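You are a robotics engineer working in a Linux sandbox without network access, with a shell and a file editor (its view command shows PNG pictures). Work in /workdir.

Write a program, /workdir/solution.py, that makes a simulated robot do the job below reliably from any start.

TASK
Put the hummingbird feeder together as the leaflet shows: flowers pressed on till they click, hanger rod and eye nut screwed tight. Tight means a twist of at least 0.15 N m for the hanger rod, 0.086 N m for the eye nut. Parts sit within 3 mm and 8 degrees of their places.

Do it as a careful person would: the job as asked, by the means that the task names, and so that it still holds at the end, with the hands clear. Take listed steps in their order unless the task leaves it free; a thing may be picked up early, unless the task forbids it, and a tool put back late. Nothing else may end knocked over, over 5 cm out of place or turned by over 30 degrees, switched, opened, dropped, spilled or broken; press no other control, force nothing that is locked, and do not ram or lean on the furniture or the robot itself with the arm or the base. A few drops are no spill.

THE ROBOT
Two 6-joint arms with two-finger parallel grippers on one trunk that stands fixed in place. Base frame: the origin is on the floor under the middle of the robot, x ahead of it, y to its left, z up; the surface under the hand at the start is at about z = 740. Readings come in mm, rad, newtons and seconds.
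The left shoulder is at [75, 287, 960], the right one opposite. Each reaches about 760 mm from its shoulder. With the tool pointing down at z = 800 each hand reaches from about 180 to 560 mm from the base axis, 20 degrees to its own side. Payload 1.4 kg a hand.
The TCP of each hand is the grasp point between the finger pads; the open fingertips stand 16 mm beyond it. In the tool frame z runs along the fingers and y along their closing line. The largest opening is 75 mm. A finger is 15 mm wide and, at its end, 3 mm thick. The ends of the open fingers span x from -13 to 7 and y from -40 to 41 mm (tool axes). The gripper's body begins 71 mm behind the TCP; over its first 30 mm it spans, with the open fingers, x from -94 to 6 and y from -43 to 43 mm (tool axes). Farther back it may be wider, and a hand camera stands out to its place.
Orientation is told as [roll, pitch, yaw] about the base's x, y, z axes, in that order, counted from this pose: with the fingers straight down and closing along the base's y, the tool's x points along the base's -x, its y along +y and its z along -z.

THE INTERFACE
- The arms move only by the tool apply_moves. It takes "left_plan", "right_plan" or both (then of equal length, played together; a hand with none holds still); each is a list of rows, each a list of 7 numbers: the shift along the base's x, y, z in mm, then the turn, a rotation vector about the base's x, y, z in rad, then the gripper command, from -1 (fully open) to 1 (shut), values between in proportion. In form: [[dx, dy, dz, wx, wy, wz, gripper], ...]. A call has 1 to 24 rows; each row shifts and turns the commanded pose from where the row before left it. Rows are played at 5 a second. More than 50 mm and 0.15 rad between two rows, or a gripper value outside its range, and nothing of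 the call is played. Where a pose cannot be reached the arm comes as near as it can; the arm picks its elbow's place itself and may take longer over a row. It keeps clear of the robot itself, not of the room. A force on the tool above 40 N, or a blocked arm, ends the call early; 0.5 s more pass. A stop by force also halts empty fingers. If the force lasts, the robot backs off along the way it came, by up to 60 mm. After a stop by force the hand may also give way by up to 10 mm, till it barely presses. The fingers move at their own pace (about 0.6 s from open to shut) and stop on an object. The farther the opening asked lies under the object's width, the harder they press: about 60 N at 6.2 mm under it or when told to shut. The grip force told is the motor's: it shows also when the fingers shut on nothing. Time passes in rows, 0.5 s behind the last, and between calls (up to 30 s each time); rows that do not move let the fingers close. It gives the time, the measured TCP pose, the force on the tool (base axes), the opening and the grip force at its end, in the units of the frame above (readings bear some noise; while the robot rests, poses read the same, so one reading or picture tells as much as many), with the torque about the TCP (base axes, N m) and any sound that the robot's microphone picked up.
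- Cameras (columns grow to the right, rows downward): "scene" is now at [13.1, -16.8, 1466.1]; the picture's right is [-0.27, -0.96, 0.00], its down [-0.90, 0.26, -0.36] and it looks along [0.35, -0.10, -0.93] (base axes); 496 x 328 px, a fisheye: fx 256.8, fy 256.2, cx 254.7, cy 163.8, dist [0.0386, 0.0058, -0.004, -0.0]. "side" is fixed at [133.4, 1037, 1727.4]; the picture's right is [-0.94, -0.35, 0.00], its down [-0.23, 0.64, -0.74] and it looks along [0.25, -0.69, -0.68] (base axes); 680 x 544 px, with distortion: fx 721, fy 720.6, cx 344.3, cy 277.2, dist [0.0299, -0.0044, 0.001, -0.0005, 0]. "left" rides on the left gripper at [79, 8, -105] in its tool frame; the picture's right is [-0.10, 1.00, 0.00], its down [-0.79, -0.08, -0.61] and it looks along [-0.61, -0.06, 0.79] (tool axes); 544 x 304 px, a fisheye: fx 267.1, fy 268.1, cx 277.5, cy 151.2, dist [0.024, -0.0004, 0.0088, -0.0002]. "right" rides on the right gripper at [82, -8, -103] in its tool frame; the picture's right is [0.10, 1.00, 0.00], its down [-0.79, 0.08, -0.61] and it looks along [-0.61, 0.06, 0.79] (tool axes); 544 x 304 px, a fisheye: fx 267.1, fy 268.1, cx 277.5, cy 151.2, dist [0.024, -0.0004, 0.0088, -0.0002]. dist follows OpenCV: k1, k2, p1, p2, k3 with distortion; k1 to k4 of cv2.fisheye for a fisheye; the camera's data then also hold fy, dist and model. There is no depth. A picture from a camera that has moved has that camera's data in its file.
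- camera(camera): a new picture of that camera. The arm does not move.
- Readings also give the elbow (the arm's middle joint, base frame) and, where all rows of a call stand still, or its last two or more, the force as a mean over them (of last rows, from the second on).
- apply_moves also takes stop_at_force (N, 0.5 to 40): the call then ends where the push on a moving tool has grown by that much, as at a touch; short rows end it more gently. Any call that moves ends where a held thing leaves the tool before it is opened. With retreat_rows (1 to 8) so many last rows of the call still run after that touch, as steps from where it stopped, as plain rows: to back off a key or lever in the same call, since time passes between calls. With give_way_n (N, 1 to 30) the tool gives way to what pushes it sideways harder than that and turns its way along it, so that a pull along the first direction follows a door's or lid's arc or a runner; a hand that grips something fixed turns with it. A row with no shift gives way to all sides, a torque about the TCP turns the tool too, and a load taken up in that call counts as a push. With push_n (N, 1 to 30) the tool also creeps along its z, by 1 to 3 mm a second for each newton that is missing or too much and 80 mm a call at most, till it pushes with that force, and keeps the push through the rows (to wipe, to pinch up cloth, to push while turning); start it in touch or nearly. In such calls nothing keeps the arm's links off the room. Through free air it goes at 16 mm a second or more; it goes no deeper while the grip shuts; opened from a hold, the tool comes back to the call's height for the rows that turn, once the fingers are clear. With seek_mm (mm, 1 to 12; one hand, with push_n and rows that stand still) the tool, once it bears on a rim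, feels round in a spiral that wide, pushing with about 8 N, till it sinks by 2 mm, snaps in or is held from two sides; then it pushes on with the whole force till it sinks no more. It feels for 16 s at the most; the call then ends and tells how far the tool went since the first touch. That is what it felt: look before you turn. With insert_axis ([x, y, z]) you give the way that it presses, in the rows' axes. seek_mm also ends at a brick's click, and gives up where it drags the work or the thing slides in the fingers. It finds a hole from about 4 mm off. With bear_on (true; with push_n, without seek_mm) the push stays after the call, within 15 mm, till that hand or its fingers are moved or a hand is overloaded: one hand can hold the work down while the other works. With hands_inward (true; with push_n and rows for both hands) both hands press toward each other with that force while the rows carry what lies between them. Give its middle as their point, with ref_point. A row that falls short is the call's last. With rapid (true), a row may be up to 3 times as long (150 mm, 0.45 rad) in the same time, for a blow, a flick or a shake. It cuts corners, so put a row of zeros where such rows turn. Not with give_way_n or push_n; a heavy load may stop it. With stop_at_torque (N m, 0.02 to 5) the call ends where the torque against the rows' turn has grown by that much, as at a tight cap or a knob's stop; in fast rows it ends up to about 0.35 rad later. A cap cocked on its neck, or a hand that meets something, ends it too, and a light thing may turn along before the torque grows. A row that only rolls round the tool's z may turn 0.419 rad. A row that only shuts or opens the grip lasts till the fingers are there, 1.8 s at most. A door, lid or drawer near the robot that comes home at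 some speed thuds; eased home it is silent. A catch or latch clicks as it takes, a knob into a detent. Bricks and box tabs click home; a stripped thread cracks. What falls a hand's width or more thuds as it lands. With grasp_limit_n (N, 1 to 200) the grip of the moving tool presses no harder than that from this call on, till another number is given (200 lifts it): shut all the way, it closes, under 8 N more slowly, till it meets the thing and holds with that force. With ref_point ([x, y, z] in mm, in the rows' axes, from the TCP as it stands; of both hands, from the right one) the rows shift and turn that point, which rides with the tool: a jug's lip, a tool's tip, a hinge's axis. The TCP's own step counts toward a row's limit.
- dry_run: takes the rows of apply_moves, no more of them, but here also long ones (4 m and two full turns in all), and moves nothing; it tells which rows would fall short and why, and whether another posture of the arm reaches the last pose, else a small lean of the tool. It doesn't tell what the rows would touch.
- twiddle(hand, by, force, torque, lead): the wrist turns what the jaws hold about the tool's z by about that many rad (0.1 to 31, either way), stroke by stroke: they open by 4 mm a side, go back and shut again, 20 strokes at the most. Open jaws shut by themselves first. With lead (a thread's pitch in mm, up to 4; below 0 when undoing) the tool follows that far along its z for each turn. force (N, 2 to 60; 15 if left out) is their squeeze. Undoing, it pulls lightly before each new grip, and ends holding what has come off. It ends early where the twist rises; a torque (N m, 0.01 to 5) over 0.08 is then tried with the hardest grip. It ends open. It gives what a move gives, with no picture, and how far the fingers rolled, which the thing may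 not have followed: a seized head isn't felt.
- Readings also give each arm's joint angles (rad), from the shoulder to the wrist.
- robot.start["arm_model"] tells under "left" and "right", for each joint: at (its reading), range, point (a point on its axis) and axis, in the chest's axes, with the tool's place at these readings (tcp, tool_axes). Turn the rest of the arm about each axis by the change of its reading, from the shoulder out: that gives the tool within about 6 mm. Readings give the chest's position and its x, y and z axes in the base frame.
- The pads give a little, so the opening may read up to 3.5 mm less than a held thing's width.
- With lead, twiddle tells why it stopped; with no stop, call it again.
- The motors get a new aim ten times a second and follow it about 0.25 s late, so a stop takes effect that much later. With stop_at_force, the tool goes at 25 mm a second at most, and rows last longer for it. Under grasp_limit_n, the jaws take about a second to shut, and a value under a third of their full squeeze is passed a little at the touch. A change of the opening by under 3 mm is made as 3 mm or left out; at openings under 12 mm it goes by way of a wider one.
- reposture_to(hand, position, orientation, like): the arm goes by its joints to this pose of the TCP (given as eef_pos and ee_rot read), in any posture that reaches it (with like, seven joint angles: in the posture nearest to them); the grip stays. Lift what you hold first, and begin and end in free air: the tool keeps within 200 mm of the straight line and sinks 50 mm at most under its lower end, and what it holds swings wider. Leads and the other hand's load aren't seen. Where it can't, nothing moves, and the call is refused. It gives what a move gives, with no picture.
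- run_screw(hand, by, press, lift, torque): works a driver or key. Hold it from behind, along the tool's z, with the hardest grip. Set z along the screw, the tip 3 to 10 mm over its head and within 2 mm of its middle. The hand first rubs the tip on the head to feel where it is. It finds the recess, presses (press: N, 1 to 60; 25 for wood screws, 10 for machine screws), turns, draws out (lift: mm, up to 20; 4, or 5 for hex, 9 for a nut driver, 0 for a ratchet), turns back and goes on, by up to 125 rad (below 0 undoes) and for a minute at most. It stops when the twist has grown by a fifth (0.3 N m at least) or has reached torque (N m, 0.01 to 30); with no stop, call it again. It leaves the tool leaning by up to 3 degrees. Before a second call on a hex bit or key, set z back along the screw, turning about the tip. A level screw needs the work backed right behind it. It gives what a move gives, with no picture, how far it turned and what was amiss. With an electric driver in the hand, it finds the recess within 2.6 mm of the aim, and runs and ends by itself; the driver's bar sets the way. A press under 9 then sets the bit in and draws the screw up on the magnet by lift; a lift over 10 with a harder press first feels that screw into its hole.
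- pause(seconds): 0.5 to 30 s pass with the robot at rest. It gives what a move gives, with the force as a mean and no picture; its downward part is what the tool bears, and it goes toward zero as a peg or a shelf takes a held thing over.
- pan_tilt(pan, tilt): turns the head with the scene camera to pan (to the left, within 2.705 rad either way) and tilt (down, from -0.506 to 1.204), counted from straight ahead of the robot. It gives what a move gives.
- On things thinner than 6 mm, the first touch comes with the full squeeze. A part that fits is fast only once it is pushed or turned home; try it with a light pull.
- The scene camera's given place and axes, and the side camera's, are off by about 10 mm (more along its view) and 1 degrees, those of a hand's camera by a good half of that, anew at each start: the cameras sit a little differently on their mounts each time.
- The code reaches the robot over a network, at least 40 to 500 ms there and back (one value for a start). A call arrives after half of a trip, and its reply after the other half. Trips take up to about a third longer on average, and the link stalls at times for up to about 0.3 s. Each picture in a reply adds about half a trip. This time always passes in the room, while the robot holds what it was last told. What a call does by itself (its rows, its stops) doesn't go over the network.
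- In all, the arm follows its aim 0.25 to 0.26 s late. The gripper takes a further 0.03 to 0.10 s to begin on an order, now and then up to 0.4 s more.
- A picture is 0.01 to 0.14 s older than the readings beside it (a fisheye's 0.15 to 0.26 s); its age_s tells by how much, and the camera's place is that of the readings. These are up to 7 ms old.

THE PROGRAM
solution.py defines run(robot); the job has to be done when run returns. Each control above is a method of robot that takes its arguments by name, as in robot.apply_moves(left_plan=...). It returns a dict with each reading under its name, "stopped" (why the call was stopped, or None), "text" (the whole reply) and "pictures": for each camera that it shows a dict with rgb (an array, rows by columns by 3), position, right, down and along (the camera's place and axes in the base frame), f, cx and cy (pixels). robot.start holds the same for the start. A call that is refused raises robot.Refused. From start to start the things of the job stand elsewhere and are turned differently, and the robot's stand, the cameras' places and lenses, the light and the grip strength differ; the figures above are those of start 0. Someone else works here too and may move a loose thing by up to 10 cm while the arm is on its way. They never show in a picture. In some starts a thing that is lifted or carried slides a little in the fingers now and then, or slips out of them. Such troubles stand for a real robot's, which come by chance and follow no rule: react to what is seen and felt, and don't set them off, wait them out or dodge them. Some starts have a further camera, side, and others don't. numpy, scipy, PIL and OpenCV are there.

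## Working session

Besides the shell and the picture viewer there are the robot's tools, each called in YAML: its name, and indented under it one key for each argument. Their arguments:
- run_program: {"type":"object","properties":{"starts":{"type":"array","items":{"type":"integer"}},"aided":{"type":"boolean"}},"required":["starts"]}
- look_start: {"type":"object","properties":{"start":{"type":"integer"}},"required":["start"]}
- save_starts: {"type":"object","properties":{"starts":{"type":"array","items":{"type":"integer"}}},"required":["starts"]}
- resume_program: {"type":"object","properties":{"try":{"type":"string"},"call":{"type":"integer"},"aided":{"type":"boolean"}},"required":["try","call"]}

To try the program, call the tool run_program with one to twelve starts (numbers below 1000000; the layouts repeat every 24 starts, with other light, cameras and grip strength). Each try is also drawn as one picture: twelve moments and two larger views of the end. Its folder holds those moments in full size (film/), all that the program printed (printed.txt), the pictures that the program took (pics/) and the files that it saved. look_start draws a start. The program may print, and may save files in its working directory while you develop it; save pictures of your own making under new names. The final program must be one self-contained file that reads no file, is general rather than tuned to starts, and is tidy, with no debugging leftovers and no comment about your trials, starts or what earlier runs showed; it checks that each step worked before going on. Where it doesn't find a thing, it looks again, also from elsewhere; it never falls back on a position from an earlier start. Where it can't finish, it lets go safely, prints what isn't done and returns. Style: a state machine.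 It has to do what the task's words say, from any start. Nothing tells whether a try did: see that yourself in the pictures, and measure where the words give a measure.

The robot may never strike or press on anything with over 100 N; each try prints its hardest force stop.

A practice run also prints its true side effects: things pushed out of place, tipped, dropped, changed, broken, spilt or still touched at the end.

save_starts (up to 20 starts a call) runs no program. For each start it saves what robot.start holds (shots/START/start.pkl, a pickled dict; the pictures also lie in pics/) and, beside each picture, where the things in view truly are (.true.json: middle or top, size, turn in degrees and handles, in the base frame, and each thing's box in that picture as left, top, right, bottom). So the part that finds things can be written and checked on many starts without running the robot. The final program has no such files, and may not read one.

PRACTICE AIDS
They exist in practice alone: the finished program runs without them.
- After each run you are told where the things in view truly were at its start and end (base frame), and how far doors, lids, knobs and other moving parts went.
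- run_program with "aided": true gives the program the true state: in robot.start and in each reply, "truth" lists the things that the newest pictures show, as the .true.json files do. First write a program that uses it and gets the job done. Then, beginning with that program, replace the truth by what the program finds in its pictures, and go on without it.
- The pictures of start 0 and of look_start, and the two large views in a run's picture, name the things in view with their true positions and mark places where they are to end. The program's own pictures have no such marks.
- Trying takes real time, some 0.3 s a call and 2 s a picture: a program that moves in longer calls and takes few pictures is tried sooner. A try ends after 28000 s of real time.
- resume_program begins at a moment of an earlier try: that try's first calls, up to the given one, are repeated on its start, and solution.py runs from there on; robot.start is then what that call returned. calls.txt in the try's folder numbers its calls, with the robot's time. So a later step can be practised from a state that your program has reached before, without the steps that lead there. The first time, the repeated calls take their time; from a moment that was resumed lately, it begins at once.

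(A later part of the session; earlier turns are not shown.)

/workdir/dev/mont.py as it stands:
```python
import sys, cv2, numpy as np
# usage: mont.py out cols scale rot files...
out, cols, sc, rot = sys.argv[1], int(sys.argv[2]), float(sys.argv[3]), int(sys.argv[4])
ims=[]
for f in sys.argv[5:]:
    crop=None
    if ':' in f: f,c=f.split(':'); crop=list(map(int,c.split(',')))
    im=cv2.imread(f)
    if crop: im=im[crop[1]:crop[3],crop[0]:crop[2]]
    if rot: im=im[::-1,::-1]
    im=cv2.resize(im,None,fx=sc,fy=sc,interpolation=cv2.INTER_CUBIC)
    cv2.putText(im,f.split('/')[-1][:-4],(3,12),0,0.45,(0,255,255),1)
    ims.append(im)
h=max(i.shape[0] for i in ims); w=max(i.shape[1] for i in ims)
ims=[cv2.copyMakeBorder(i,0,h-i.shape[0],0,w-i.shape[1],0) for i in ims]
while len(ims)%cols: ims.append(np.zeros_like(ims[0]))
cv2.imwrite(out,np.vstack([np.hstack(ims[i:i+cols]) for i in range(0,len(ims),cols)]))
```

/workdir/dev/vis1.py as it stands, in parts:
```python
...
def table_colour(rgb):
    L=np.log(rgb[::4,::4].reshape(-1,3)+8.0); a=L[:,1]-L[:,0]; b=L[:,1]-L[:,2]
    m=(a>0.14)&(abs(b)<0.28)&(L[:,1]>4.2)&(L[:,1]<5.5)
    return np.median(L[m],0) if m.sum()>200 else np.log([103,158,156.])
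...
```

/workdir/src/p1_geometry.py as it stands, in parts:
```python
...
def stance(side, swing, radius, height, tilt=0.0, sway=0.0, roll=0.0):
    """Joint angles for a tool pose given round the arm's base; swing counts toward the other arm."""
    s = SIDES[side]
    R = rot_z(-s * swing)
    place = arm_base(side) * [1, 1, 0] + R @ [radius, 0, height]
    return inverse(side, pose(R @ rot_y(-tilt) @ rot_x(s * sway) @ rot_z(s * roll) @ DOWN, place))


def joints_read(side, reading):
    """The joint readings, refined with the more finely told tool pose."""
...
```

run_program:
  starts: [25,28,31,33,35,37,40,42,43,45,46,47]
  aided: true

```text
start 25: the program ran to its end; ended at 47 s after 35 calls; force stops 0; side effects: none; picture: runs/011_start25/film.png
truly, at the start (base frame, mm): nectar dish middle [487.0, 57.0, 776.0], turned -96.0 degrees; perch ring middle [435.0, 281.0, 750.0], turned -110.0 degrees; feeder cover middle [301.0, 2.0, 752.0], turned 68.0 degrees; rain guard middle [389.0, 542.0, 757.0], turned 70.0 degrees; ant moat middle [665.0, 32.0, 752.0], turned 4.0 degrees; feeding flower middle [686.0, -98.0, 749.0], turned -149.0 degrees; feeding flower middle [563.0, -468.0, 749.0], turned -2.0 degrees; feeding flower middle [406.0, -196.0, 749.0], turned 28.0 degrees; feeding flower middle [568.0, -247.0, 749.0], turned 92.0 degrees; feeding flower middle [482.0, -131.0, 749.0], turned -115.0 degrees; hanger rod middle [606.0, 478.0, 797.0], turned -87.0 degrees; eye nut middle [652.0, 269.0, 748.0], turned 70.0 degrees
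truly, at the end (base frame, mm): nectar dish middle [487.0, 57.0, 776.0], turned -96.0 degrees; perch ring middle [435.0, 281.0, 750.0], turned -110.0 degrees; feeder cover middle [301.0, 2.0, 752.0], turned 68.0 degrees; rain guard middle [389.0, 542.0, 757.0], turned 70.0 degrees; ant moat middle [665.0, 32.0, 752.0], turned 4.0 degrees; feeding flower middle [686.0, -98.0, 749.0], turned -149.0 degrees; feeding flower middle [563.0, -468.0, 749.0], turned -2.0 degrees; feeding flower middle [406.0, -196.0, 749.0], turned 28.0 degrees; feeding flower middle [568.0, -247.0, 749.0], turned 92.0 degrees; feeding flower middle [482.0, -131.0, 749.0], turned -115.0 degrees; hanger rod middle [606.0, 478.0, 797.0], turned -87.0 degrees; eye nut middle [652.0, 269.0, 748.0], turned 70.0 degrees

start 28: the program ran to its end; ended at 46 s after 35 calls; force stops 0; side effects: none; picture: runs/011_start28/film.png
truly, at the start (base frame, mm): nectar dish middle [426.0, -44.0, 776.0], turned -91.0 degrees; perch ring middle [369.0, 199.0, 750.0], turned -176.0 degrees; feeder cover middle [500.0, -243.0, 752.0], turned -2.0 degrees; rain guard middle [345.0, 438.0, 757.0], turned -6.0 degrees; ant moat middle [392.0, -449.0, 752.0], turned -11.0 degrees; feeding flower middle [541.0, -107.0, 749.0], turned -51.0 degrees; feeding flower middle [345.0, -237.0, 749.0], turned 157.0 degrees; feeding flower middle [619.0, -37.0, 749.0], turned 176.0 degrees; feeding flower middle [629.0, -92.0, 749.0], turned -1.0 degrees; feeding flower middle [421.0, -354.0, 749.0], turned -5.0 degrees; hanger rod middle [568.0, 225.0, 797.0], turned -65.0 degrees; eye nut middle [603.0, 393.0, 748.0], turned -64.0 degrees
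truly, at the end (base frame, mm): nectar dish middle [426.0, -44.0, 776.0], turned -91.0 degrees; perch ring middle [369.0, 199.0, 750.0], turned -176.0 degrees; feeder cover middle [500.0, -243.0, 752.0], turned -2.0 degrees; rain guard middle [345.0, 438.0, 757.0], turned -6.0 degrees; ant moat middle [392.0, -449.0, 752.0], turned -11.0 degrees; feeding flower middle [541.0, -107.0, 749.0], turned -51.0 degrees; feeding flower middle [345.0, -237.0, 749.0], turned 157.0 degrees; feeding flower middle [619.0, -37.0, 749.0], turned 176.0 degrees; feeding flower middle [629.0, -92.0, 749.0], turned -1.0 degrees; feeding flower middle [421.0, -354.0, 749.0], turned -5.0 degrees; hanger rod middle [568.0, 225.0, 797.0], turned -65.0 degrees; eye nut middle [603.0, 393.0, 748.0], turned -64.0 degrees

start 31: the program ran to its end; ended at 54 s after 35 calls; force stops 0; side effects: none; picture: runs/011_start31/film.png
truly, at the start (base frame, mm): nectar dish middle [420.0, 46.0, 776.0], turned 111.0 degrees; perch ring middle [493.0, 277.0, 750.0], turned -80.0 degrees; feeder cover middle [512.0, -139.0, 752.0], turned -172.0 degrees; rain guard middle [554.0, 508.0, 757.0], turned 102.0 degrees; ant moat middle [344.0, -436.0, 752.0], turned -93.0 degrees; feeding flower middle [529.0, -270.0, 749.0], turned 133.0 degrees; feeding flower middle [271.0, -184.0, 749.0], turned -98.0 degrees; feeding flower middle [563.0, 18.0, 749.0], turned -139.0 degrees; feeding flower middle [347.0, -271.0, 749.0], turned -122.0 degrees; feeding flower middle [505.0, -331.0, 749.0], turned 145.0 degrees; hanger rod middle [702.0, 374.0, 797.0], turned -108.0 degrees; eye nut middle [584.0, 102.0, 748.0], turned -61.0 degrees; drilled block middle [693.0, 345.0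, 746.0], turned -108.0 degrees
truly, at the end (base frame, mm): nectar dish middle [420.0, 46.0, 776.0], turned 111.0 degrees; perch ring middle [493.0, 277.0, 750.0], turned -80.0 degrees; feeder cover middle [512.0, -139.0, 752.0], turned -172.0 degrees; rain guard middle [554.0, 508.0, 757.0], turned 102.0 degrees; ant moat middle [344.0, -436.0, 752.0], turned -93.0 degrees; feeding flower middle [529.0, -270.0, 749.0], turned 133.0 degrees; feeding flower middle [271.0, -184.0, 749.0], turned -98.0 degrees; feeding flower middle [563.0, 18.0, 749.0], turned -139.0 degrees; feeding flower middle [347.0, -271.0, 749.0], turned -122.0 degrees; feeding flower middle [505.0, -331.0, 749.0], turned 145.0 degrees; hanger rod middle [702.0, 374.0, 797.0], turned -108.0 degrees; eye nut middle [584.0, 102.0, 748.0], turned -61.0 degrees

start 33: the program ran to its end; ended at 51 s after 35 calls; force stops 0; side effects: none; picture: runs/011_start33/film.png
truly, at the start (base frame, mm): nectar dish middle [539.0, 43.0, 776.0], turned -92.0 degrees; perch ring middle [518.0, 237.0, 750.0], turned -89.0 degrees; feeder cover middle [495.0, -143.0, 752.0], turned -99.0 degrees; rain guard middle [431.0, 480.0, 757.0], turned -36.0 degrees; ant moat middle [338.0, -287.0, 752.0], turned -31.0 degrees; feeding flower middle [292.0, -187.0, 749.0], turned 75.0 degrees; feeding flower middle [336.0, 6.0, 749.0], turned -144.0 degrees; feeding flower middle [660.0, -73.0, 749.0], turned -110.0 degrees; feeding flower middle [655.0, -259.0, 749.0], turned -50.0 degrees; feeding flower middle [477.0, -315.0, 749.0], turned 160.0 degrees; hanger rod middle [698.0, 384.0, 797.0], turned -79.0 degrees; eye nut middle [750.0, 310.0, 748.0], turned 155.0 degrees
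truly, at the end (base frame, mm): nectar dish middle [539.0, 43.0, 776.0], turned -92.0 degrees; perch ring middle [518.0, 237.0, 750.0], turned -89.0 degrees; feeder cover middle [495.0, -143.0, 752.0], turned -99.0 degrees; rain guard middle [431.0, 480.0, 757.0], turned -36.0 degrees; ant moat middle [338.0, -287.0, 752.0], turned -31.0 degrees; feeding flower middle [292.0, -187.0, 749.0], turned 75.0 degrees; feeding flower middle [336.0, 6.0, 749.0], turned -144.0 degrees; feeding flower middle [660.0, -73.0, 749.0], turned -110.0 degrees; feeding flower middle [655.0, -259.0, 749.0], turned -50.0 degrees; feeding flower middle [477.0, -315.0, 749.0], turned 160.0 degrees; hanger rod middle [698.0, 384.0, 797.0], turned -79.0 degrees; eye nut middle [750.0, 310.0, 748.0], turned 155.0 degrees

start 35: the program ran to its end; ended at 52 s after 35 calls; force stops 0; side effects: none; picture: runs/011_start35/film.png
truly, at the start (base frame, mm): nectar dish middle [404.0, -135.0, 776.0], turned 170.0 degrees; perch ring middle [560.0, 105.0, 750.0], turned -90.0 degrees; feeder cover middle [611.0, -91.0, 752.0], turned -72.0 degrees; rain guard middle [382.0, 325.0, 757.0], turned 122.0 degrees; ant moat middle [423.0, -544.0, 752.0], turned 86.0 degrees; feeding flower middle [553.0, -396.0, 749.0], turned -141.0 degrees; feeding flower middle [432.0, -294.0, 749.0], turned -26.0 degrees; feeding flower middle [705.0, -264.0, 749.0], turned -45.0 degrees; feeding flower middle [498.0, -433.0, 749.0], turned -35.0 degrees; feeding flower middle [598.0, -295.0, 749.0], turned 102.0 degrees; hanger rod middle [691.0, 295.0, 797.0], turned -88.0 degrees; eye nut middle [759.0, 246.0, 748.0], turned -162.0 degrees
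truly, at the end (base frame, mm): nectar dish middle [404.0, -135.0, 776.0], turned 170.0 degrees; perch ring middle [560.0, 105.0, 750.0], turned -90.0 degrees; feeder cover middle [611.0, -91.0, 752.0], turned -72.0 degrees; rain guard middle [382.0, 325.0, 757.0], turned 122.0 degrees; ant moat middle [423.0, -544.0, 752.0], turned 86.0 degrees; feeding flower middle [553.0, -396.0, 749.0], turned -141.0 degrees; feeding flower middle [432.0, -294.0, 749.0], turned -26.0 degrees; feeding flower middle [705.0, -264.0, 749.0], turned -45.0 degrees; feeding flower middle [498.0, -433.0, 749.0], turned -35.0 degrees; feeding flower middle [598.0, -295.0, 749.0], turned 102.0 degrees; hanger rod middle [691.0, 295.0, 797.0], turned -88.0 degrees; eye nut middle [759.0, 246.0, 748.0], turned -162.0 degrees

start 37: the program ran to its end; ended at 53 s after 35 calls; force stops 0; side effects: none; picture: runs/011_start37/film.png
truly, at the start (base frame, mm): nectar dish middle [479.0, -59.0, 776.0], turned -177.0 degrees; perch ring middle [468.0, 132.0, 750.0], turned 2.0 degrees; feeder cover middle [302.0, -158.0, 752.0], turned 85.0 degrees; rain guard middle [308.0, 389.0, 757.0], turned 75.0 degrees; ant moat middle [514.0, -337.0, 752.0], turned 47.0 degrees; feeding flower middle [433.0, -525.0, 749.0], turned -91.0 degrees; feeding flower middle [666.0, -281.0, 749.0], turned -120.0 degrees; feeding flower middle [372.0, -377.0, 749.0], turned -91.0 degrees; feeding flower middle [525.0, -411.0, 749.0], turned -145.0 degrees; feeding flower middle [650.0, -437.0, 749.0], turned 180.0 degrees; hanger rod middle [597.0, 356.0, 797.0], turned -101.0 degrees; eye nut middle [616.0, -71.0, 748.0], turned 73.0 degrees; drilled block middle [592.0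, 327.0, 746.0], turned -101.0 degrees
truly, at the end (base frame, mm): nectar dish middle [479.0, -59.0, 776.0], turned -177.0 degrees; perch ring middle [468.0, 132.0, 750.0], turned 2.0 degrees; feeder cover middle [302.0, -158.0, 752.0], turned 85.0 degrees; rain guard middle [308.0, 389.0, 757.0], turned 75.0 degrees; ant moat middle [514.0, -337.0, 752.0], turned 47.0 degrees; feeding flower middle [433.0, -525.0, 749.0], turned -91.0 degrees; feeding flower middle [666.0, -281.0, 749.0], turned -120.0 degrees; feeding flower middle [372.0, -377.0, 749.0], turned -91.0 degrees; feeding flower middle [525.0, -411.0, 749.0], turned -145.0 degrees; feeding flower middle [650.0, -437.0, 749.0], turned 180.0 degrees; hanger rod middle [597.0, 356.0, 797.0], turned -101.0 degrees; eye nut middle [616.0, -71.0, 748.0], turned 73.0 degrees

start 40: the program ran to its end; ended at 48 s after 35 calls; force stops 0; side effects: none; picture: runs/011_start40/film.png
truly, at the start (base frame, mm): nectar dish middle [589.0, 186.0, 776.0], turned -1.0 degrees; perch ring middle [367.0, 303.0, 750.0], turned 72.0 degrees; feeder cover middle [324.0, -290.0, 752.0], turned -93.0 degrees; rain guard middle [465.0, 568.0, 757.0], turned 91.0 degrees; ant moat middle [415.0, -129.0, 752.0], turned 63.0 degrees; feeding flower middle [568.0, -180.0, 749.0], turned -4.0 degrees; feeding flower middle [442.0, 23.0, 749.0], turned -43.0 degrees; feeding flower middle [589.0, -43.0, 749.0], turned -40.0 degrees; feeding flower middle [436.0, -283.0, 749.0], turned -141.0 degrees; feeding flower middle [500.0, -246.0, 749.0], turned 77.0 degrees; hanger rod middle [645.0, 362.0, 797.0], turned -59.0 degrees; eye nut middle [721.0, 505.0, 748.0], turned -160.0 degrees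; drilled block middle [660.0, 336.0, 746.0], turned -59.0 degrees
truly, at the end (base frame, mm): nectar dish middle [589.0, 186.0, 776.0], turned -1.0 degrees; perch ring middle [367.0, 303.0, 750.0], turned 72.0 degrees; feeder cover middle [324.0, -290.0, 752.0], turned -93.0 degrees; rain guard middle [465.0, 568.0, 757.0], turned 91.0 degrees; ant moat middle [415.0, -129.0, 752.0], turned 63.0 degrees; feeding flower middle [568.0, -180.0, 749.0], turned -4.0 degrees; feeding flower middle [442.0, 23.0, 749.0], turned -43.0 degrees; feeding flower middle [589.0, -43.0, 749.0], turned -40.0 degrees; feeding flower middle [436.0, -283.0, 749.0], turned -141.0 degrees; feeding flower middle [500.0, -246.0, 749.0], turned 77.0 degrees; hanger rod middle [645.0, 362.0, 797.0], turned -59.0 degrees; eye nut middle [721.0, 505.0, 748.0], turned -160.0 degrees

start 42: the program ran to its end; ended at 45 s after 35 calls; force stops 0; side effects: none; picture: runs/011_start42/film.png
truly, at the start (base frame, mm): nectar dish middle [503.0, 58.0, 776.0], turned -86.0 degrees; perch ring middle [414.0, 283.0, 750.0], turned 166.0 degrees; feeder cover middle [418.0, -119.0, 752.0], turned -73.0 degrees; rain guard middle [596.0, 529.0, 757.0], turned -97.0 degrees; ant moat middle [773.0, -252.0, 752.0], turned 119.0 degrees; feeding flower middle [699.0, -391.0, 749.0], turned 147.0 degrees; feeding flower middle [415.0, -284.0, 749.0], turned -19.0 degrees; feeding flower middle [588.0, -128.0, 749.0], turned -132.0 degrees; feeding flower middle [528.0, -280.0, 749.0], turned 175.0 degrees; feeding flower middle [559.0, -361.0, 749.0], turned 91.0 degrees; hanger rod middle [697.0, 402.0, 797.0], turned -92.0 degrees; eye nut middle [579.0, 246.0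, 748.0], turned 45.0 degrees
truly, at the end (base frame, mm): nectar dish middle [503.0, 58.0, 776.0], turned -86.0 degrees; perch ring middle [414.0, 283.0, 750.0], turned 166.0 degrees; feeder cover middle [418.0, -119.0, 752.0], turned -73.0 degrees; rain guard middle [596.0, 529.0, 757.0], turned -97.0 degrees; ant moat middle [773.0, -252.0, 752.0], turned 119.0 degrees; feeding flower middle [699.0, -391.0, 749.0], turned 147.0 degrees; feeding flower middle [415.0, -284.0, 749.0], turned -19.0 degrees; feeding flower middle [588.0, -128.0, 749.0], turned -132.0 degrees; feeding flower middle [528.0, -280.0, 749.0], turned 175.0 degrees; feeding flower middle [559.0, -361.0, 749.0], turned 91.0 degrees; hanger rod middle [697.0, 402.0, 797.0], turned -92.0 degrees; eye nut middle [579.0, 246.0, 748.0], turned 45.0 degrees

start 43: the program ran to its end; ended at 51 s after 35 calls; force stops 0; side effects: none; picture: runs/011_start43/film.png
truly, at the start (base frame, mm): nectar dish middle [418.0, -260.0, 776.0], turned -134.0 degrees; perch ring middle [543.0, -103.0, 750.0], turned -133.0 degrees; feeder cover middle [288.0, -362.0, 752.0], turned 51.0 degrees; rain guard middle [617.0, 110.0, 757.0], turned -50.0 degrees; ant moat middle [144.0, -607.0, 752.0], turned -116.0 degrees; feeding flower middle [224.0, -464.0, 749.0], turned -130.0 degrees; feeding flower middle [433.0, -420.0, 749.0], turned 116.0 degrees; feeding flower middle [244.0, -518.0, 749.0], turned 129.0 degrees; feeding flower middle [59.0, -636.0, 749.0], turned -28.0 degrees; feeding flower middle [427.0, -672.0, 749.0], turned -170.0 degrees; hanger rod middle [772.0, -152.0, 797.0], turned -118.0 degrees; eye nut middle [567.0, -324.0, 748.0], turned -126.0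 degrees
truly, at the end (base frame, mm): nectar dish middle [418.0, -260.0, 776.0], turned -134.0 degrees; perch ring middle [543.0, -103.0, 750.0], turned -133.0 degrees; feeder cover middle [288.0, -362.0, 752.0], turned 51.0 degrees; rain guard middle [617.0, 110.0, 757.0], turned -50.0 degrees; ant moat middle [144.0, -607.0, 752.0], turned -116.0 degrees; feeding flower middle [224.0, -464.0, 749.0], turned -130.0 degrees; feeding flower middle [433.0, -420.0, 749.0], turned 116.0 degrees; feeding flower middle [244.0, -518.0, 749.0], turned 129.0 degrees; feeding flower middle [59.0, -636.0, 749.0], turned -28.0 degrees; feeding flower middle [427.0, -672.0, 749.0], turned -170.0 degrees; hanger rod middle [772.0, -152.0, 797.0], turned -118.0 degrees; eye nut middle [567.0, -324.0, 748.0], turned -126.0 degrees

start 45: the program ran to its end; ended at 58 s after 35 calls; force stops 0; side effects: none; picture: runs/011_start45/film.png
truly, at the start (base frame, mm): nectar dish middle [470.0, 111.0, 776.0], turned -94.0 degrees; perch ring middle [388.0, 344.0, 750.0], turned -93.0 degrees; feeder cover middle [246.0, 12.0, 752.0], turned -3.0 degrees; rain guard middle [470.0, 558.0, 757.0], turned 116.0 degrees; ant moat middle [402.0, -395.0, 752.0], turned 26.0 degrees; feeding flower middle [762.0, -144.0, 749.0], turned -28.0 degrees; feeding flower middle [352.0, -6.0, 749.0], turned 51.0 degrees; feeding flower middle [603.0, -199.0, 749.0], turned -27.0 degrees; feeding flower middle [528.0, -249.0, 749.0], turned -161.0 degrees; feeding flower middle [498.0, -144.0, 749.0], turned -64.0 degrees; hanger rod middle [638.0, 499.0, 797.0], turned -54.0 degrees; eye nut middle [646.0, 324.0, 748.0], turned -134.0 degrees; drilled block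 middle [656.0, 475.0, 746.0], turned -54.0 degrees
truly, at the end (base frame, mm): nectar dish middle [470.0, 111.0, 776.0], turned -94.0 degrees; perch ring middle [388.0, 344.0, 750.0], turned -93.0 degrees; feeder cover middle [246.0, 12.0, 752.0], turned -3.0 degrees; rain guard middle [470.0, 558.0, 757.0], turned 116.0 degrees; ant moat middle [402.0, -395.0, 752.0], turned 26.0 degrees; feeding flower middle [762.0, -144.0, 749.0], turned -28.0 degrees; feeding flower middle [352.0, -6.0, 749.0], turned 51.0 degrees; feeding flower middle [603.0, -199.0, 749.0], turned -27.0 degrees; feeding flower middle [528.0, -249.0, 749.0], turned -161.0 degrees; feeding flower middle [498.0, -144.0, 749.0], turned -64.0 degrees; hanger rod middle [638.0, 499.0, 797.0], turned -54.0 degrees; eye nut middle [646.0, 324.0, 748.0], turned -134.0 degrees

start 46: the program ran to its end; ended at 53 s after 35 calls; force stops 0; side effects: none; picture: runs/011_start46/film.png
truly, at the start (base frame, mm): nectar dish middle [481.0, -128.0, 776.0], turned -176.0 degrees; perch ring middle [481.0, 185.0, 750.0], turned -82.0 degrees; feeder cover middle [502.0, -504.0, 752.0], turned -163.0 degrees; rain guard middle [561.0, 421.0, 757.0], turned -156.0 degrees; ant moat middle [419.0, -346.0, 752.0], turned -45.0 degrees; feeding flower middle [351.0, -158.0, 749.0], turned -23.0 degrees; feeding flower middle [559.0, -260.0, 749.0], turned 162.0 degrees; feeding flower middle [597.0, -113.0, 749.0], turned 37.0 degrees; feeding flower middle [247.0, -368.0, 749.0], turned 73.0 degrees; feeding flower middle [548.0, -324.0, 749.0], turned 105.0 degrees; hanger rod middle [680.0, 212.0, 797.0], turned -93.0 degrees; eye nut middle [457.0, 21.0, 748.0], turned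 137.0 degrees
truly, at the end (base frame, mm): nectar dish middle [481.0, -128.0, 776.0], turned -176.0 degrees; perch ring middle [481.0, 185.0, 750.0], turned -82.0 degrees; feeder cover middle [502.0, -504.0, 752.0], turned -163.0 degrees; rain guard middle [561.0, 421.0, 757.0], turned -156.0 degrees; ant moat middle [419.0, -346.0, 752.0], turned -45.0 degrees; feeding flower middle [351.0, -158.0, 749.0], turned -23.0 degrees; feeding flower middle [559.0, -260.0, 749.0], turned 162.0 degrees; feeding flower middle [597.0, -113.0, 749.0], turned 37.0 degrees; feeding flower middle [247.0, -368.0, 749.0], turned 73.0 degrees; feeding flower middle [548.0, -324.0, 749.0], turned 105.0 degrees; hanger rod middle [680.0, 212.0, 797.0], turned -93.0 degrees; eye nut middle [457.0, 21.0, 748.0], turned 137.0 degrees

start 47: the program ran to its end; ended at 58 s after 35 calls; force stops 0; side effects: none; picture: runs/011_start47/film.png
truly, at the start (base frame, mm): nectar dish middle [349.0, 83.0, 776.0], turned -18.0 degrees; perch ring middle [469.0, 319.0, 750.0], turned -68.0 degrees; feeder cover middle [295.0, -291.0, 752.0], turned -176.0 degrees; rain guard middle [462.0, 553.0, 757.0], turned 162.0 degrees; ant moat middle [517.0, 35.0, 752.0], turned -89.0 degrees; feeding flower middle [407.0, -101.0, 749.0], turned 84.0 degrees; feeding flower middle [571.0, -75.0, 749.0], turned 111.0 degrees; feeding flower middle [534.0, 137.0, 749.0], turned 175.0 degrees; feeding flower middle [467.0, -209.0, 749.0], turned -17.0 degrees; feeding flower middle [647.0, -118.0, 749.0], turned -40.0 degrees; hanger rod middle [714.0, 427.0, 797.0], turned -63.0 degrees; eye nut middle [675.0, 540.0, 748.0], turned -61.0 degrees
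truly, at the end (base frame, mm): nectar dish middle [349.0, 83.0, 776.0], turned -18.0 degrees; perch ring middle [469.0, 319.0, 750.0], turned -68.0 degrees; feeder cover middle [295.0, -291.0, 752.0], turned -176.0 degrees; rain guard middle [462.0, 553.0, 757.0], turned 162.0 degrees; ant moat middle [517.0, 35.0, 752.0], turned -89.0 degrees; feeding flower middle [407.0, -101.0, 749.0], turned 84.0 degrees; feeding flower middle [571.0, -75.0, 749.0], turned 111.0 degrees; feeding flower middle [534.0, 137.0, 749.0], turned 175.0 degrees; feeding flower middle [467.0, -209.0, 749.0], turned -17.0 degrees; feeding flower middle [647.0, -118.0, 749.0], turned -40.0 degrees; hanger rod middle [714.0, 427.0, 797.0], turned -63.0 degrees; eye nut middle [675.0, 540.0, 748.0], turned -61.0 degrees
```

```bash
cd /workdir; ls runs/011_start25/pics/*.png | xargs -n1 basename | tr '\n' ' '; rm -f /tmp/m.png; python dev/mont.py /tmp/m.png 4 0.9 0 $(for s in 35 42 43 45 33 47; do ls runs/011_start$s/pics/*scene.png | tail -2; done)
cat > dev/replay.py <<'E'
import pickle,cv2,numpy as np,glob
def load(d):
    L=pickle.load(open(d+'/log.pkl','rb'))
    for i,(n,k,r) in enumerate(L):
        for c,p in r.get('pictures',{}).items():
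            im=cv2.imread(f'{d}/pics/{i:03d}_{c}.png')
            if im is not None: p['rgb']=im[:,:,::-1].copy()
    return L
E
python - <<'E'
import sys; sys.path[:0]=['/workdir/src','/workdir/dev']
from p1_geometry import *; from replay import *
np.set_printoptions(precision=1,suppress=True,linewidth=170)
for st in (25,28,31,45):
    L=load(f'/workdir/runs/011_start{st}')
    for i,(n,k,r) in enumerate(L):
        if n=='reposture_to':
            s=k['hand']; print(st,s,(stance(s,-1.15,250,1000)-joints_read(s,r))*1e3,(stance(s,-1.15,250,1000)-joints_read(s,L[-1][2]))*1e3,r['t'])
print(L[-1][2]['truth'] if 0 else [t['name'] for t in L[-1][2]['truth']]); print({k:v for k,v in L[12][2]['pictures']['scene'].items() if k!='rgb'}, L[12][2].keys())
E
```

```text
000_left.png 000_right.png 000_scene.png 000_side.png 002_left.png 004_left.png 008_right.png 010_right.png 014_scene.png 016_scene.png 018_left.png 020_left.png 023_left.png 025_left.png 030_right.png 033_right.png 035_right.png 038_right.png 25 left [ -2.6 -21.5   8.7  10.4  -5.3 -18.8] [ -4.9  -6.3  -0.4  -5.7 -10.6 -11.9] 1.9
25 right [ -2.6 -23.1  13.3  -8.5 -17.1 -22.8] [  1.6 -14.1   5.3  -5.4  -9.9  -7.3] 7.1
28 left [  0.1 -20.9  13.6 -13.   -7.4  36.5] [  1.9 -21.7  15.2  -7.7  -9.3  10.5] 1.2
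28 right [ -3.7 -16.4 -16.1  11.3  -6.8 -15.9] [-10.  -16.6  11.1  -9.5 -12.8 -16.5] 6.4
31 left [ -3.7 -14.6   1.4  16.5 -16.  -15.9] [ 9.9 -9.6 -8.4  6.6 -8.9  5.4] 1.8
31 right [ -2.7 -21.6  16.    5.  -16.1 -16.4] [ 0.7 -8.3  4.6 -8.7 -7.1 -5.6] 8.2
45 left [ -2.  -11.2   8.9  14.6  -3.7 -16. ] [ -2.2 -13.5   8.5  -7.5  -9.1 -10.6] 1.8
45 right [  0.2 -16.3   9.    4.4  -9.2  24.1] [ -0.  -14.4   1.4   3.   -7.1  -5. ] 8.1
['nectar dish', 'perch ring', 'feeder cover', 'rain guard', 'ant moat', 'feeding flower', 'feeding flower', 'feeding flower', 'feeding flower', 'feeding flower', 'hanger rod', 'eye nut']
{'position': array([  25.8,   30.2, 1480.1]), 'right': array([ 0.4, -0.9,  0. ]), 'down': array([-0.8, -0.3, -0.5]), 'along': array([ 0.5,  0.2, -0.8]), 'f': 256.8, 'cx': 254.7, 'cy': 163.8, 'fy': 256.2, 'dist': array([ 0.,  0., -0., -0.]), 'model': 'fisheye', 'age_s': 0.229} dict_keys(['stopped', 'text', 'taken', 'truth', 'pictures'])[ WARN:0@0.044] global loadsave.cpp:275 findDecoder imread_('/workdir/runs/011_start25/pics/007_right.png'): can't open/read file: check file path/integrity
[ WARN:0@0.044] global loadsave.cpp:275 findDecoder imread_('/workdir/runs/011_start25/pics/009_right.png'): can't open/read file: check file path/integrity
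[ WARN:0@0.044] global loadsave.cpp:275 findDecoder imread_('/workdir/runs/011_start25/pics/012_scene.png'): can't open/read file: check file path/integrity
[ WARN:0@0.049] global loadsave.cpp:275 findDecoder imread_('/workdir/runs/011_start25/pics/016_left.png'): can't open/read file: check file path/integrity
[ WARN:0@0.058] global loadsave.cpp:275 findDecoder imread_('/workdir/runs/011_start25/pics/022_left.png'): can't open/read file: check file path/integrity
[ WARN:0@0.058] global loadsave.cpp:275 findDecoder imread_('/workdir/runs/011_start25/pics/026_right.png'): can't open/read file: check file path/integrity
[ WARN:0@0.058] global loadsave.cpp:275 findDecoder imread_('/workdir/runs/011_start25/pics/028_right.png'): can't open/read file: check file path/integrity
[ WARN:0@0.062] global loadsave.cpp:275 findDecoder imread_('/workdir/runs/011_start25/pics/032_right.png'): can't open/read file: check file path/integrity
[ WARN:0@0.101] global loadsave.cpp:275 findDecoder imread_('/workdir/runs/011_start28/pics/007_right.png'): can't open/read file: check file path/integrity
[ WARN:0@0.101] global loadsave.cpp:275 findDecoder imread_('/workdir/runs/011_start28/pics/009_right.png'): can't open/read file: check file path/integrity
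[ WARN:0@0.101] global loadsave.cpp:275 findDecoder imread_('/workdir/runs/011_start28/pics/012_scene.png'): can't open/read file: check file path/integrity
[ WARN:0@0.101] global loadsave.cpp:275 findDecoder imread_('/workdir/runs/011_start28/pics/014_scene.png'): can't open/read file: check file path/integrity
[ WARN:0@0.101] global loadsave.cpp:275 findDecoder imread_('/workdir/runs/011_start28/pics/016_left.png'): can't open/read file: check file path/integrity
[ WARN:0@0.101] global loadsave.cpp:275 findDecoder imread_('/workdir/runs/011_start28/pics/018_left.png'): can't open/read file: check file path/integrity
[ WARN:0@0.101] global loadsave.cpp:275 findDecoder imread_('/workdir/runs/011_start28/pics/020_left.png'): can't open/read file: check file path/integrity
[ WARN:0@0.106] global loadsave.cpp:275 findDecoder imread_('/workdir/runs/011_start28/pics/026_right.png'): can't open/read file: check file path/integrity
[ WARN:0@0.106] global loadsave.cpp:275 findDecoder imread_('/workdir/runs/011_start28/pics/028_right.png'): can't open/read file: check file path/integrity
[ WARN:0@0.152] global loadsave.cpp:275 findDecoder imread_('/workdir/runs/011_start31/pics/007_right.png'): can't open/read file: check file path/integrity
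[ WARN:0@0.152] global loadsave.cpp:275 findDecoder imread_('/workdir/runs/011_start31/pics/009_right.png'): can't open/read file: check file path/integrity
[ WARN:0@0.152] global loadsave.cpp:275 findDecoder imread_('/workdir/runs/011_start31/pics/012_scene.png'): can't open/read file: check file path/integrity
[ WARN:0@0.157] global loadsave.cpp:275 findDecoder imread_('/workdir/runs/011_start31/pics/016_left.png'): can't open/read file: check file path/integrity
[ WARN:0@0.162] global loadsave.cpp:275 findDecoder imread_('/workdir/runs/011_start31/pics/020_left.png'): can't open/read file: check file path/integrity
[ WARN:0@0.162] global loadsave.cpp:275 findDecoder imread_('/workdir/runs/011_start31/pics/022_left.png'): can't open/read file: check file path/integrity
[ WARN:0@0.162] global loadsave.cpp:275 findDecoder imread_('/workdir/runs/011_start31/pics/026_right.png'): can't open/read file: check file path/integrity
[ WARN:0@0.162] global loadsave.cpp:275 findDecoder imread_('/workdir/runs/011_start31/pics/028_right.png'): can't open/read file: check file path/integrity
[ WARN:0@0.162] global loadsave.cpp:275 findDecoder imread_('/workdir/runs/011_start31/pics/030_right.png'): can't open/read file: check file path/integrity
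[ WARN:0@0.162] global loadsave.cpp:275 findDecoder imread_('/workdir/runs/011_start31/pics/032_right.png'): can't open/read file: check file path/integrity
[ WARN:0@0.202] global loadsave.cpp:275 findDecoder imread_('/workdir/runs/011_start45/pics/007_right.png'): can't open/read file: check file path/integrity
[ WARN:0@0.202] global loadsave.cpp:275 findDecoder imread_('/workdir/runs/011_start45/pics/009_right.png'): can't open/read file: check file path/integrity
[ WARN:0@0.202] global loadsave.cpp:275 findDecoder imread_('/workdir/runs/011_start45/pics/012_scene.png'): can't open/read file: check file path/integrity
[ WARN:0@0.208] global loadsave.cpp:275 findDecoder imread_('/workdir/runs/011_start45/pics/016_left.png'): can't open/read file: check file path/integrity
[ WARN:0@0.213] global loadsave.cpp:275 findDecoder imread_('/workdir/runs/011_start45/pics/020_left.png'): can't open/read file: check file path/integrity
[ WARN:0@0.213] global loadsave.cpp:275 findDecoder imread_('/workdir/runs/011_start45/pics/022_left.png'): can't open/read file: check file path/integrity
[ WARN:0@0.213] global loadsave.cpp:275 findDecoder imread_('/workdir/runs/011_start45/pics/026_right.png'): can't open/read file: check file path/integrity
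[ WARN:0@0.213] global loadsave.cpp:275 findDecoder imread_('/workdir/runs/011_start45/pics/028_right.png'): can't open/read file: check file path/integrity
[ WARN:0@0.213] global loadsave.cpp:275 findDecoder imread_('/workdir/runs/011_start45/pics/030_right.png'): can't open/read file: check file path/integrity
[ WARN:0@0.213] global loadsave.cpp:275 findDecoder imread_('/workdir/runs/011_start45/pics/032_right.png'): can't open/read file: check file path/integrity
```

View /tmp/m.png

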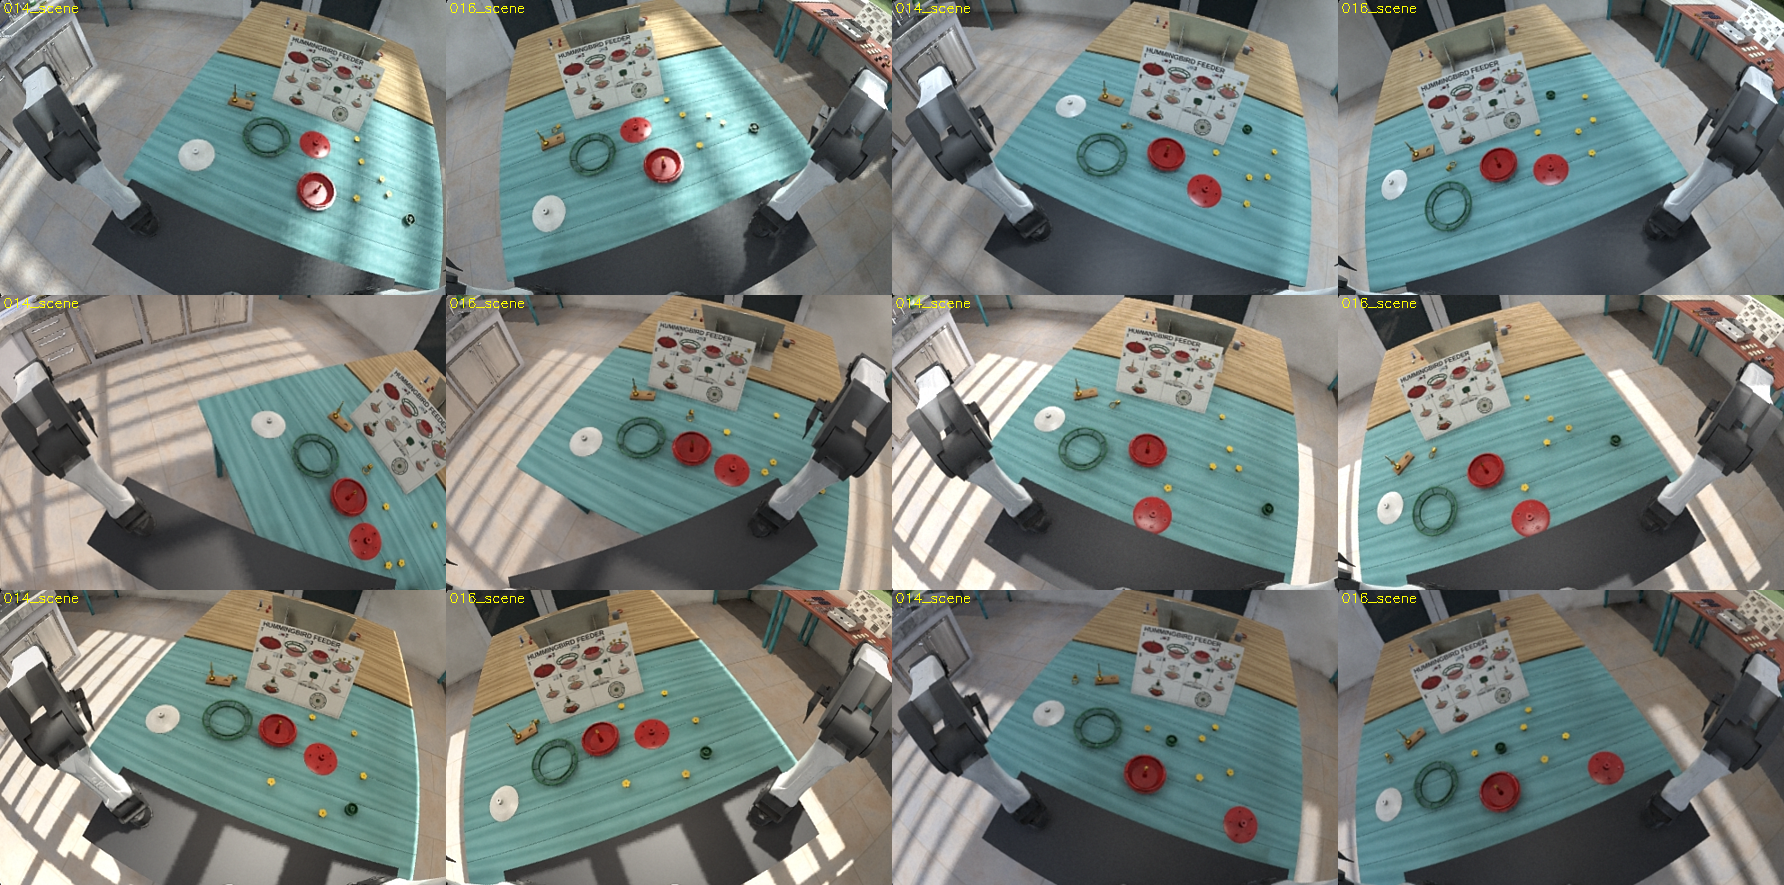

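```bash
cd /workdir; cat > dev/replay.py <<'E'
import pickle,cv2,numpy as np,glob
def load(d):
    L=pickle.load(open(d+'/log.pkl','rb')); files={c:sorted(glob.glob(f'{d}/pics/*_{c}.png'),key=lambda f:int(f.split('/')[-1].split('_')[0])) for c in('left','right','scene','side')}
    for i,(n,k,r) in enumerate(L):
        for c,p in r.get('pictures',{}).items():
            if files[c]: p['file']=files[c].pop(0)
    return L
def pic(p):
    return dict(p,rgb=cv2.imread(p['file'])[:,:,::-1].copy())
E
python - <<'E'
import sys; sys.path[:0]=['/workdir/src','/workdir/dev']
from replay import *; from vis1 import table_colour
np.set_printoptions(precision=0,suppress=True,linewidth=170)
for st in (25,28,35,42):
    L=load(f'/workdir/runs/011_start{st}')
    for c in ('left','right','scene'):
        print(st,c,*[np.exp(table_colour(pic(r['pictures'][c])['rgb'].astype(float))) for n,k,r in L if c in r.get('pictures',{})])
E
rm -f /tmp/m.png; python dev/mont.py /tmp/m.png 3 1.0 1 $(for s in 35 42; do ls runs/011_start$s/pics/*left.png | sed -n '3p;5,6p';  ls runs/011_start$s/pics/*right.png | sed -n '4,6p'; done)
```

```text
25 left [105. 144. 138.] [109. 147. 143.] [110. 148. 144.] [110. 151. 146.] [105. 143. 138.] [111. 152. 145.] [102. 140. 135.]
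25 right [114. 151. 145.] [119. 154. 148.] [120. 157. 150.] [110. 146. 140.] [105. 139. 133.] [103. 137. 131.] [108. 146. 139.]
25 scene [106. 150. 155.] [113. 159. 164.] [113. 160. 165.]
28 left [ 94. 125. 120.] [100. 132. 127.] [106. 139. 134.] [ 94. 124. 119.] [ 92. 122. 117.] [ 86. 113. 108.] [ 93. 123. 118.]
28 right [ 95. 129. 126.] [ 93. 125. 122.] [ 98. 131. 128.] [ 95. 129. 125.] [102. 138. 134.] [ 88. 119. 116.] [ 95. 130. 126.]
28 scene [ 94. 123. 119.] [ 92. 121. 116.] [100. 132. 127.]
35 left [100. 147. 149.] [ 99. 145. 147.] [104. 152. 154.] [100. 147. 149.] [ 92. 136. 137.] [ 88. 131. 132.] [ 97. 143. 144.]
35 right [106. 152. 154.] [134. 188. 189.] [135. 188. 190.] [123. 176. 177.] [119. 168. 170.] [ 95. 140. 144.] [ 98. 145. 149.]
35 scene [110. 158. 161.] [108. 156. 158.] [108. 157. 159.]
42 left [ 99. 147. 152.] [113. 162. 167.] [109. 156. 161.] [ 96. 141. 146.] [ 97. 144. 149.] [ 96. 141. 147.] [102. 150. 156.]
42 right [112. 157. 164.] [124. 170. 178.] [118. 163. 171.] [101. 144. 151.] [ 98. 140. 147.] [101. 145. 152.] [ 93. 135. 142.]
42 scene [104. 157. 166.] [108. 161. 170.] [108. 161. 170.]
```

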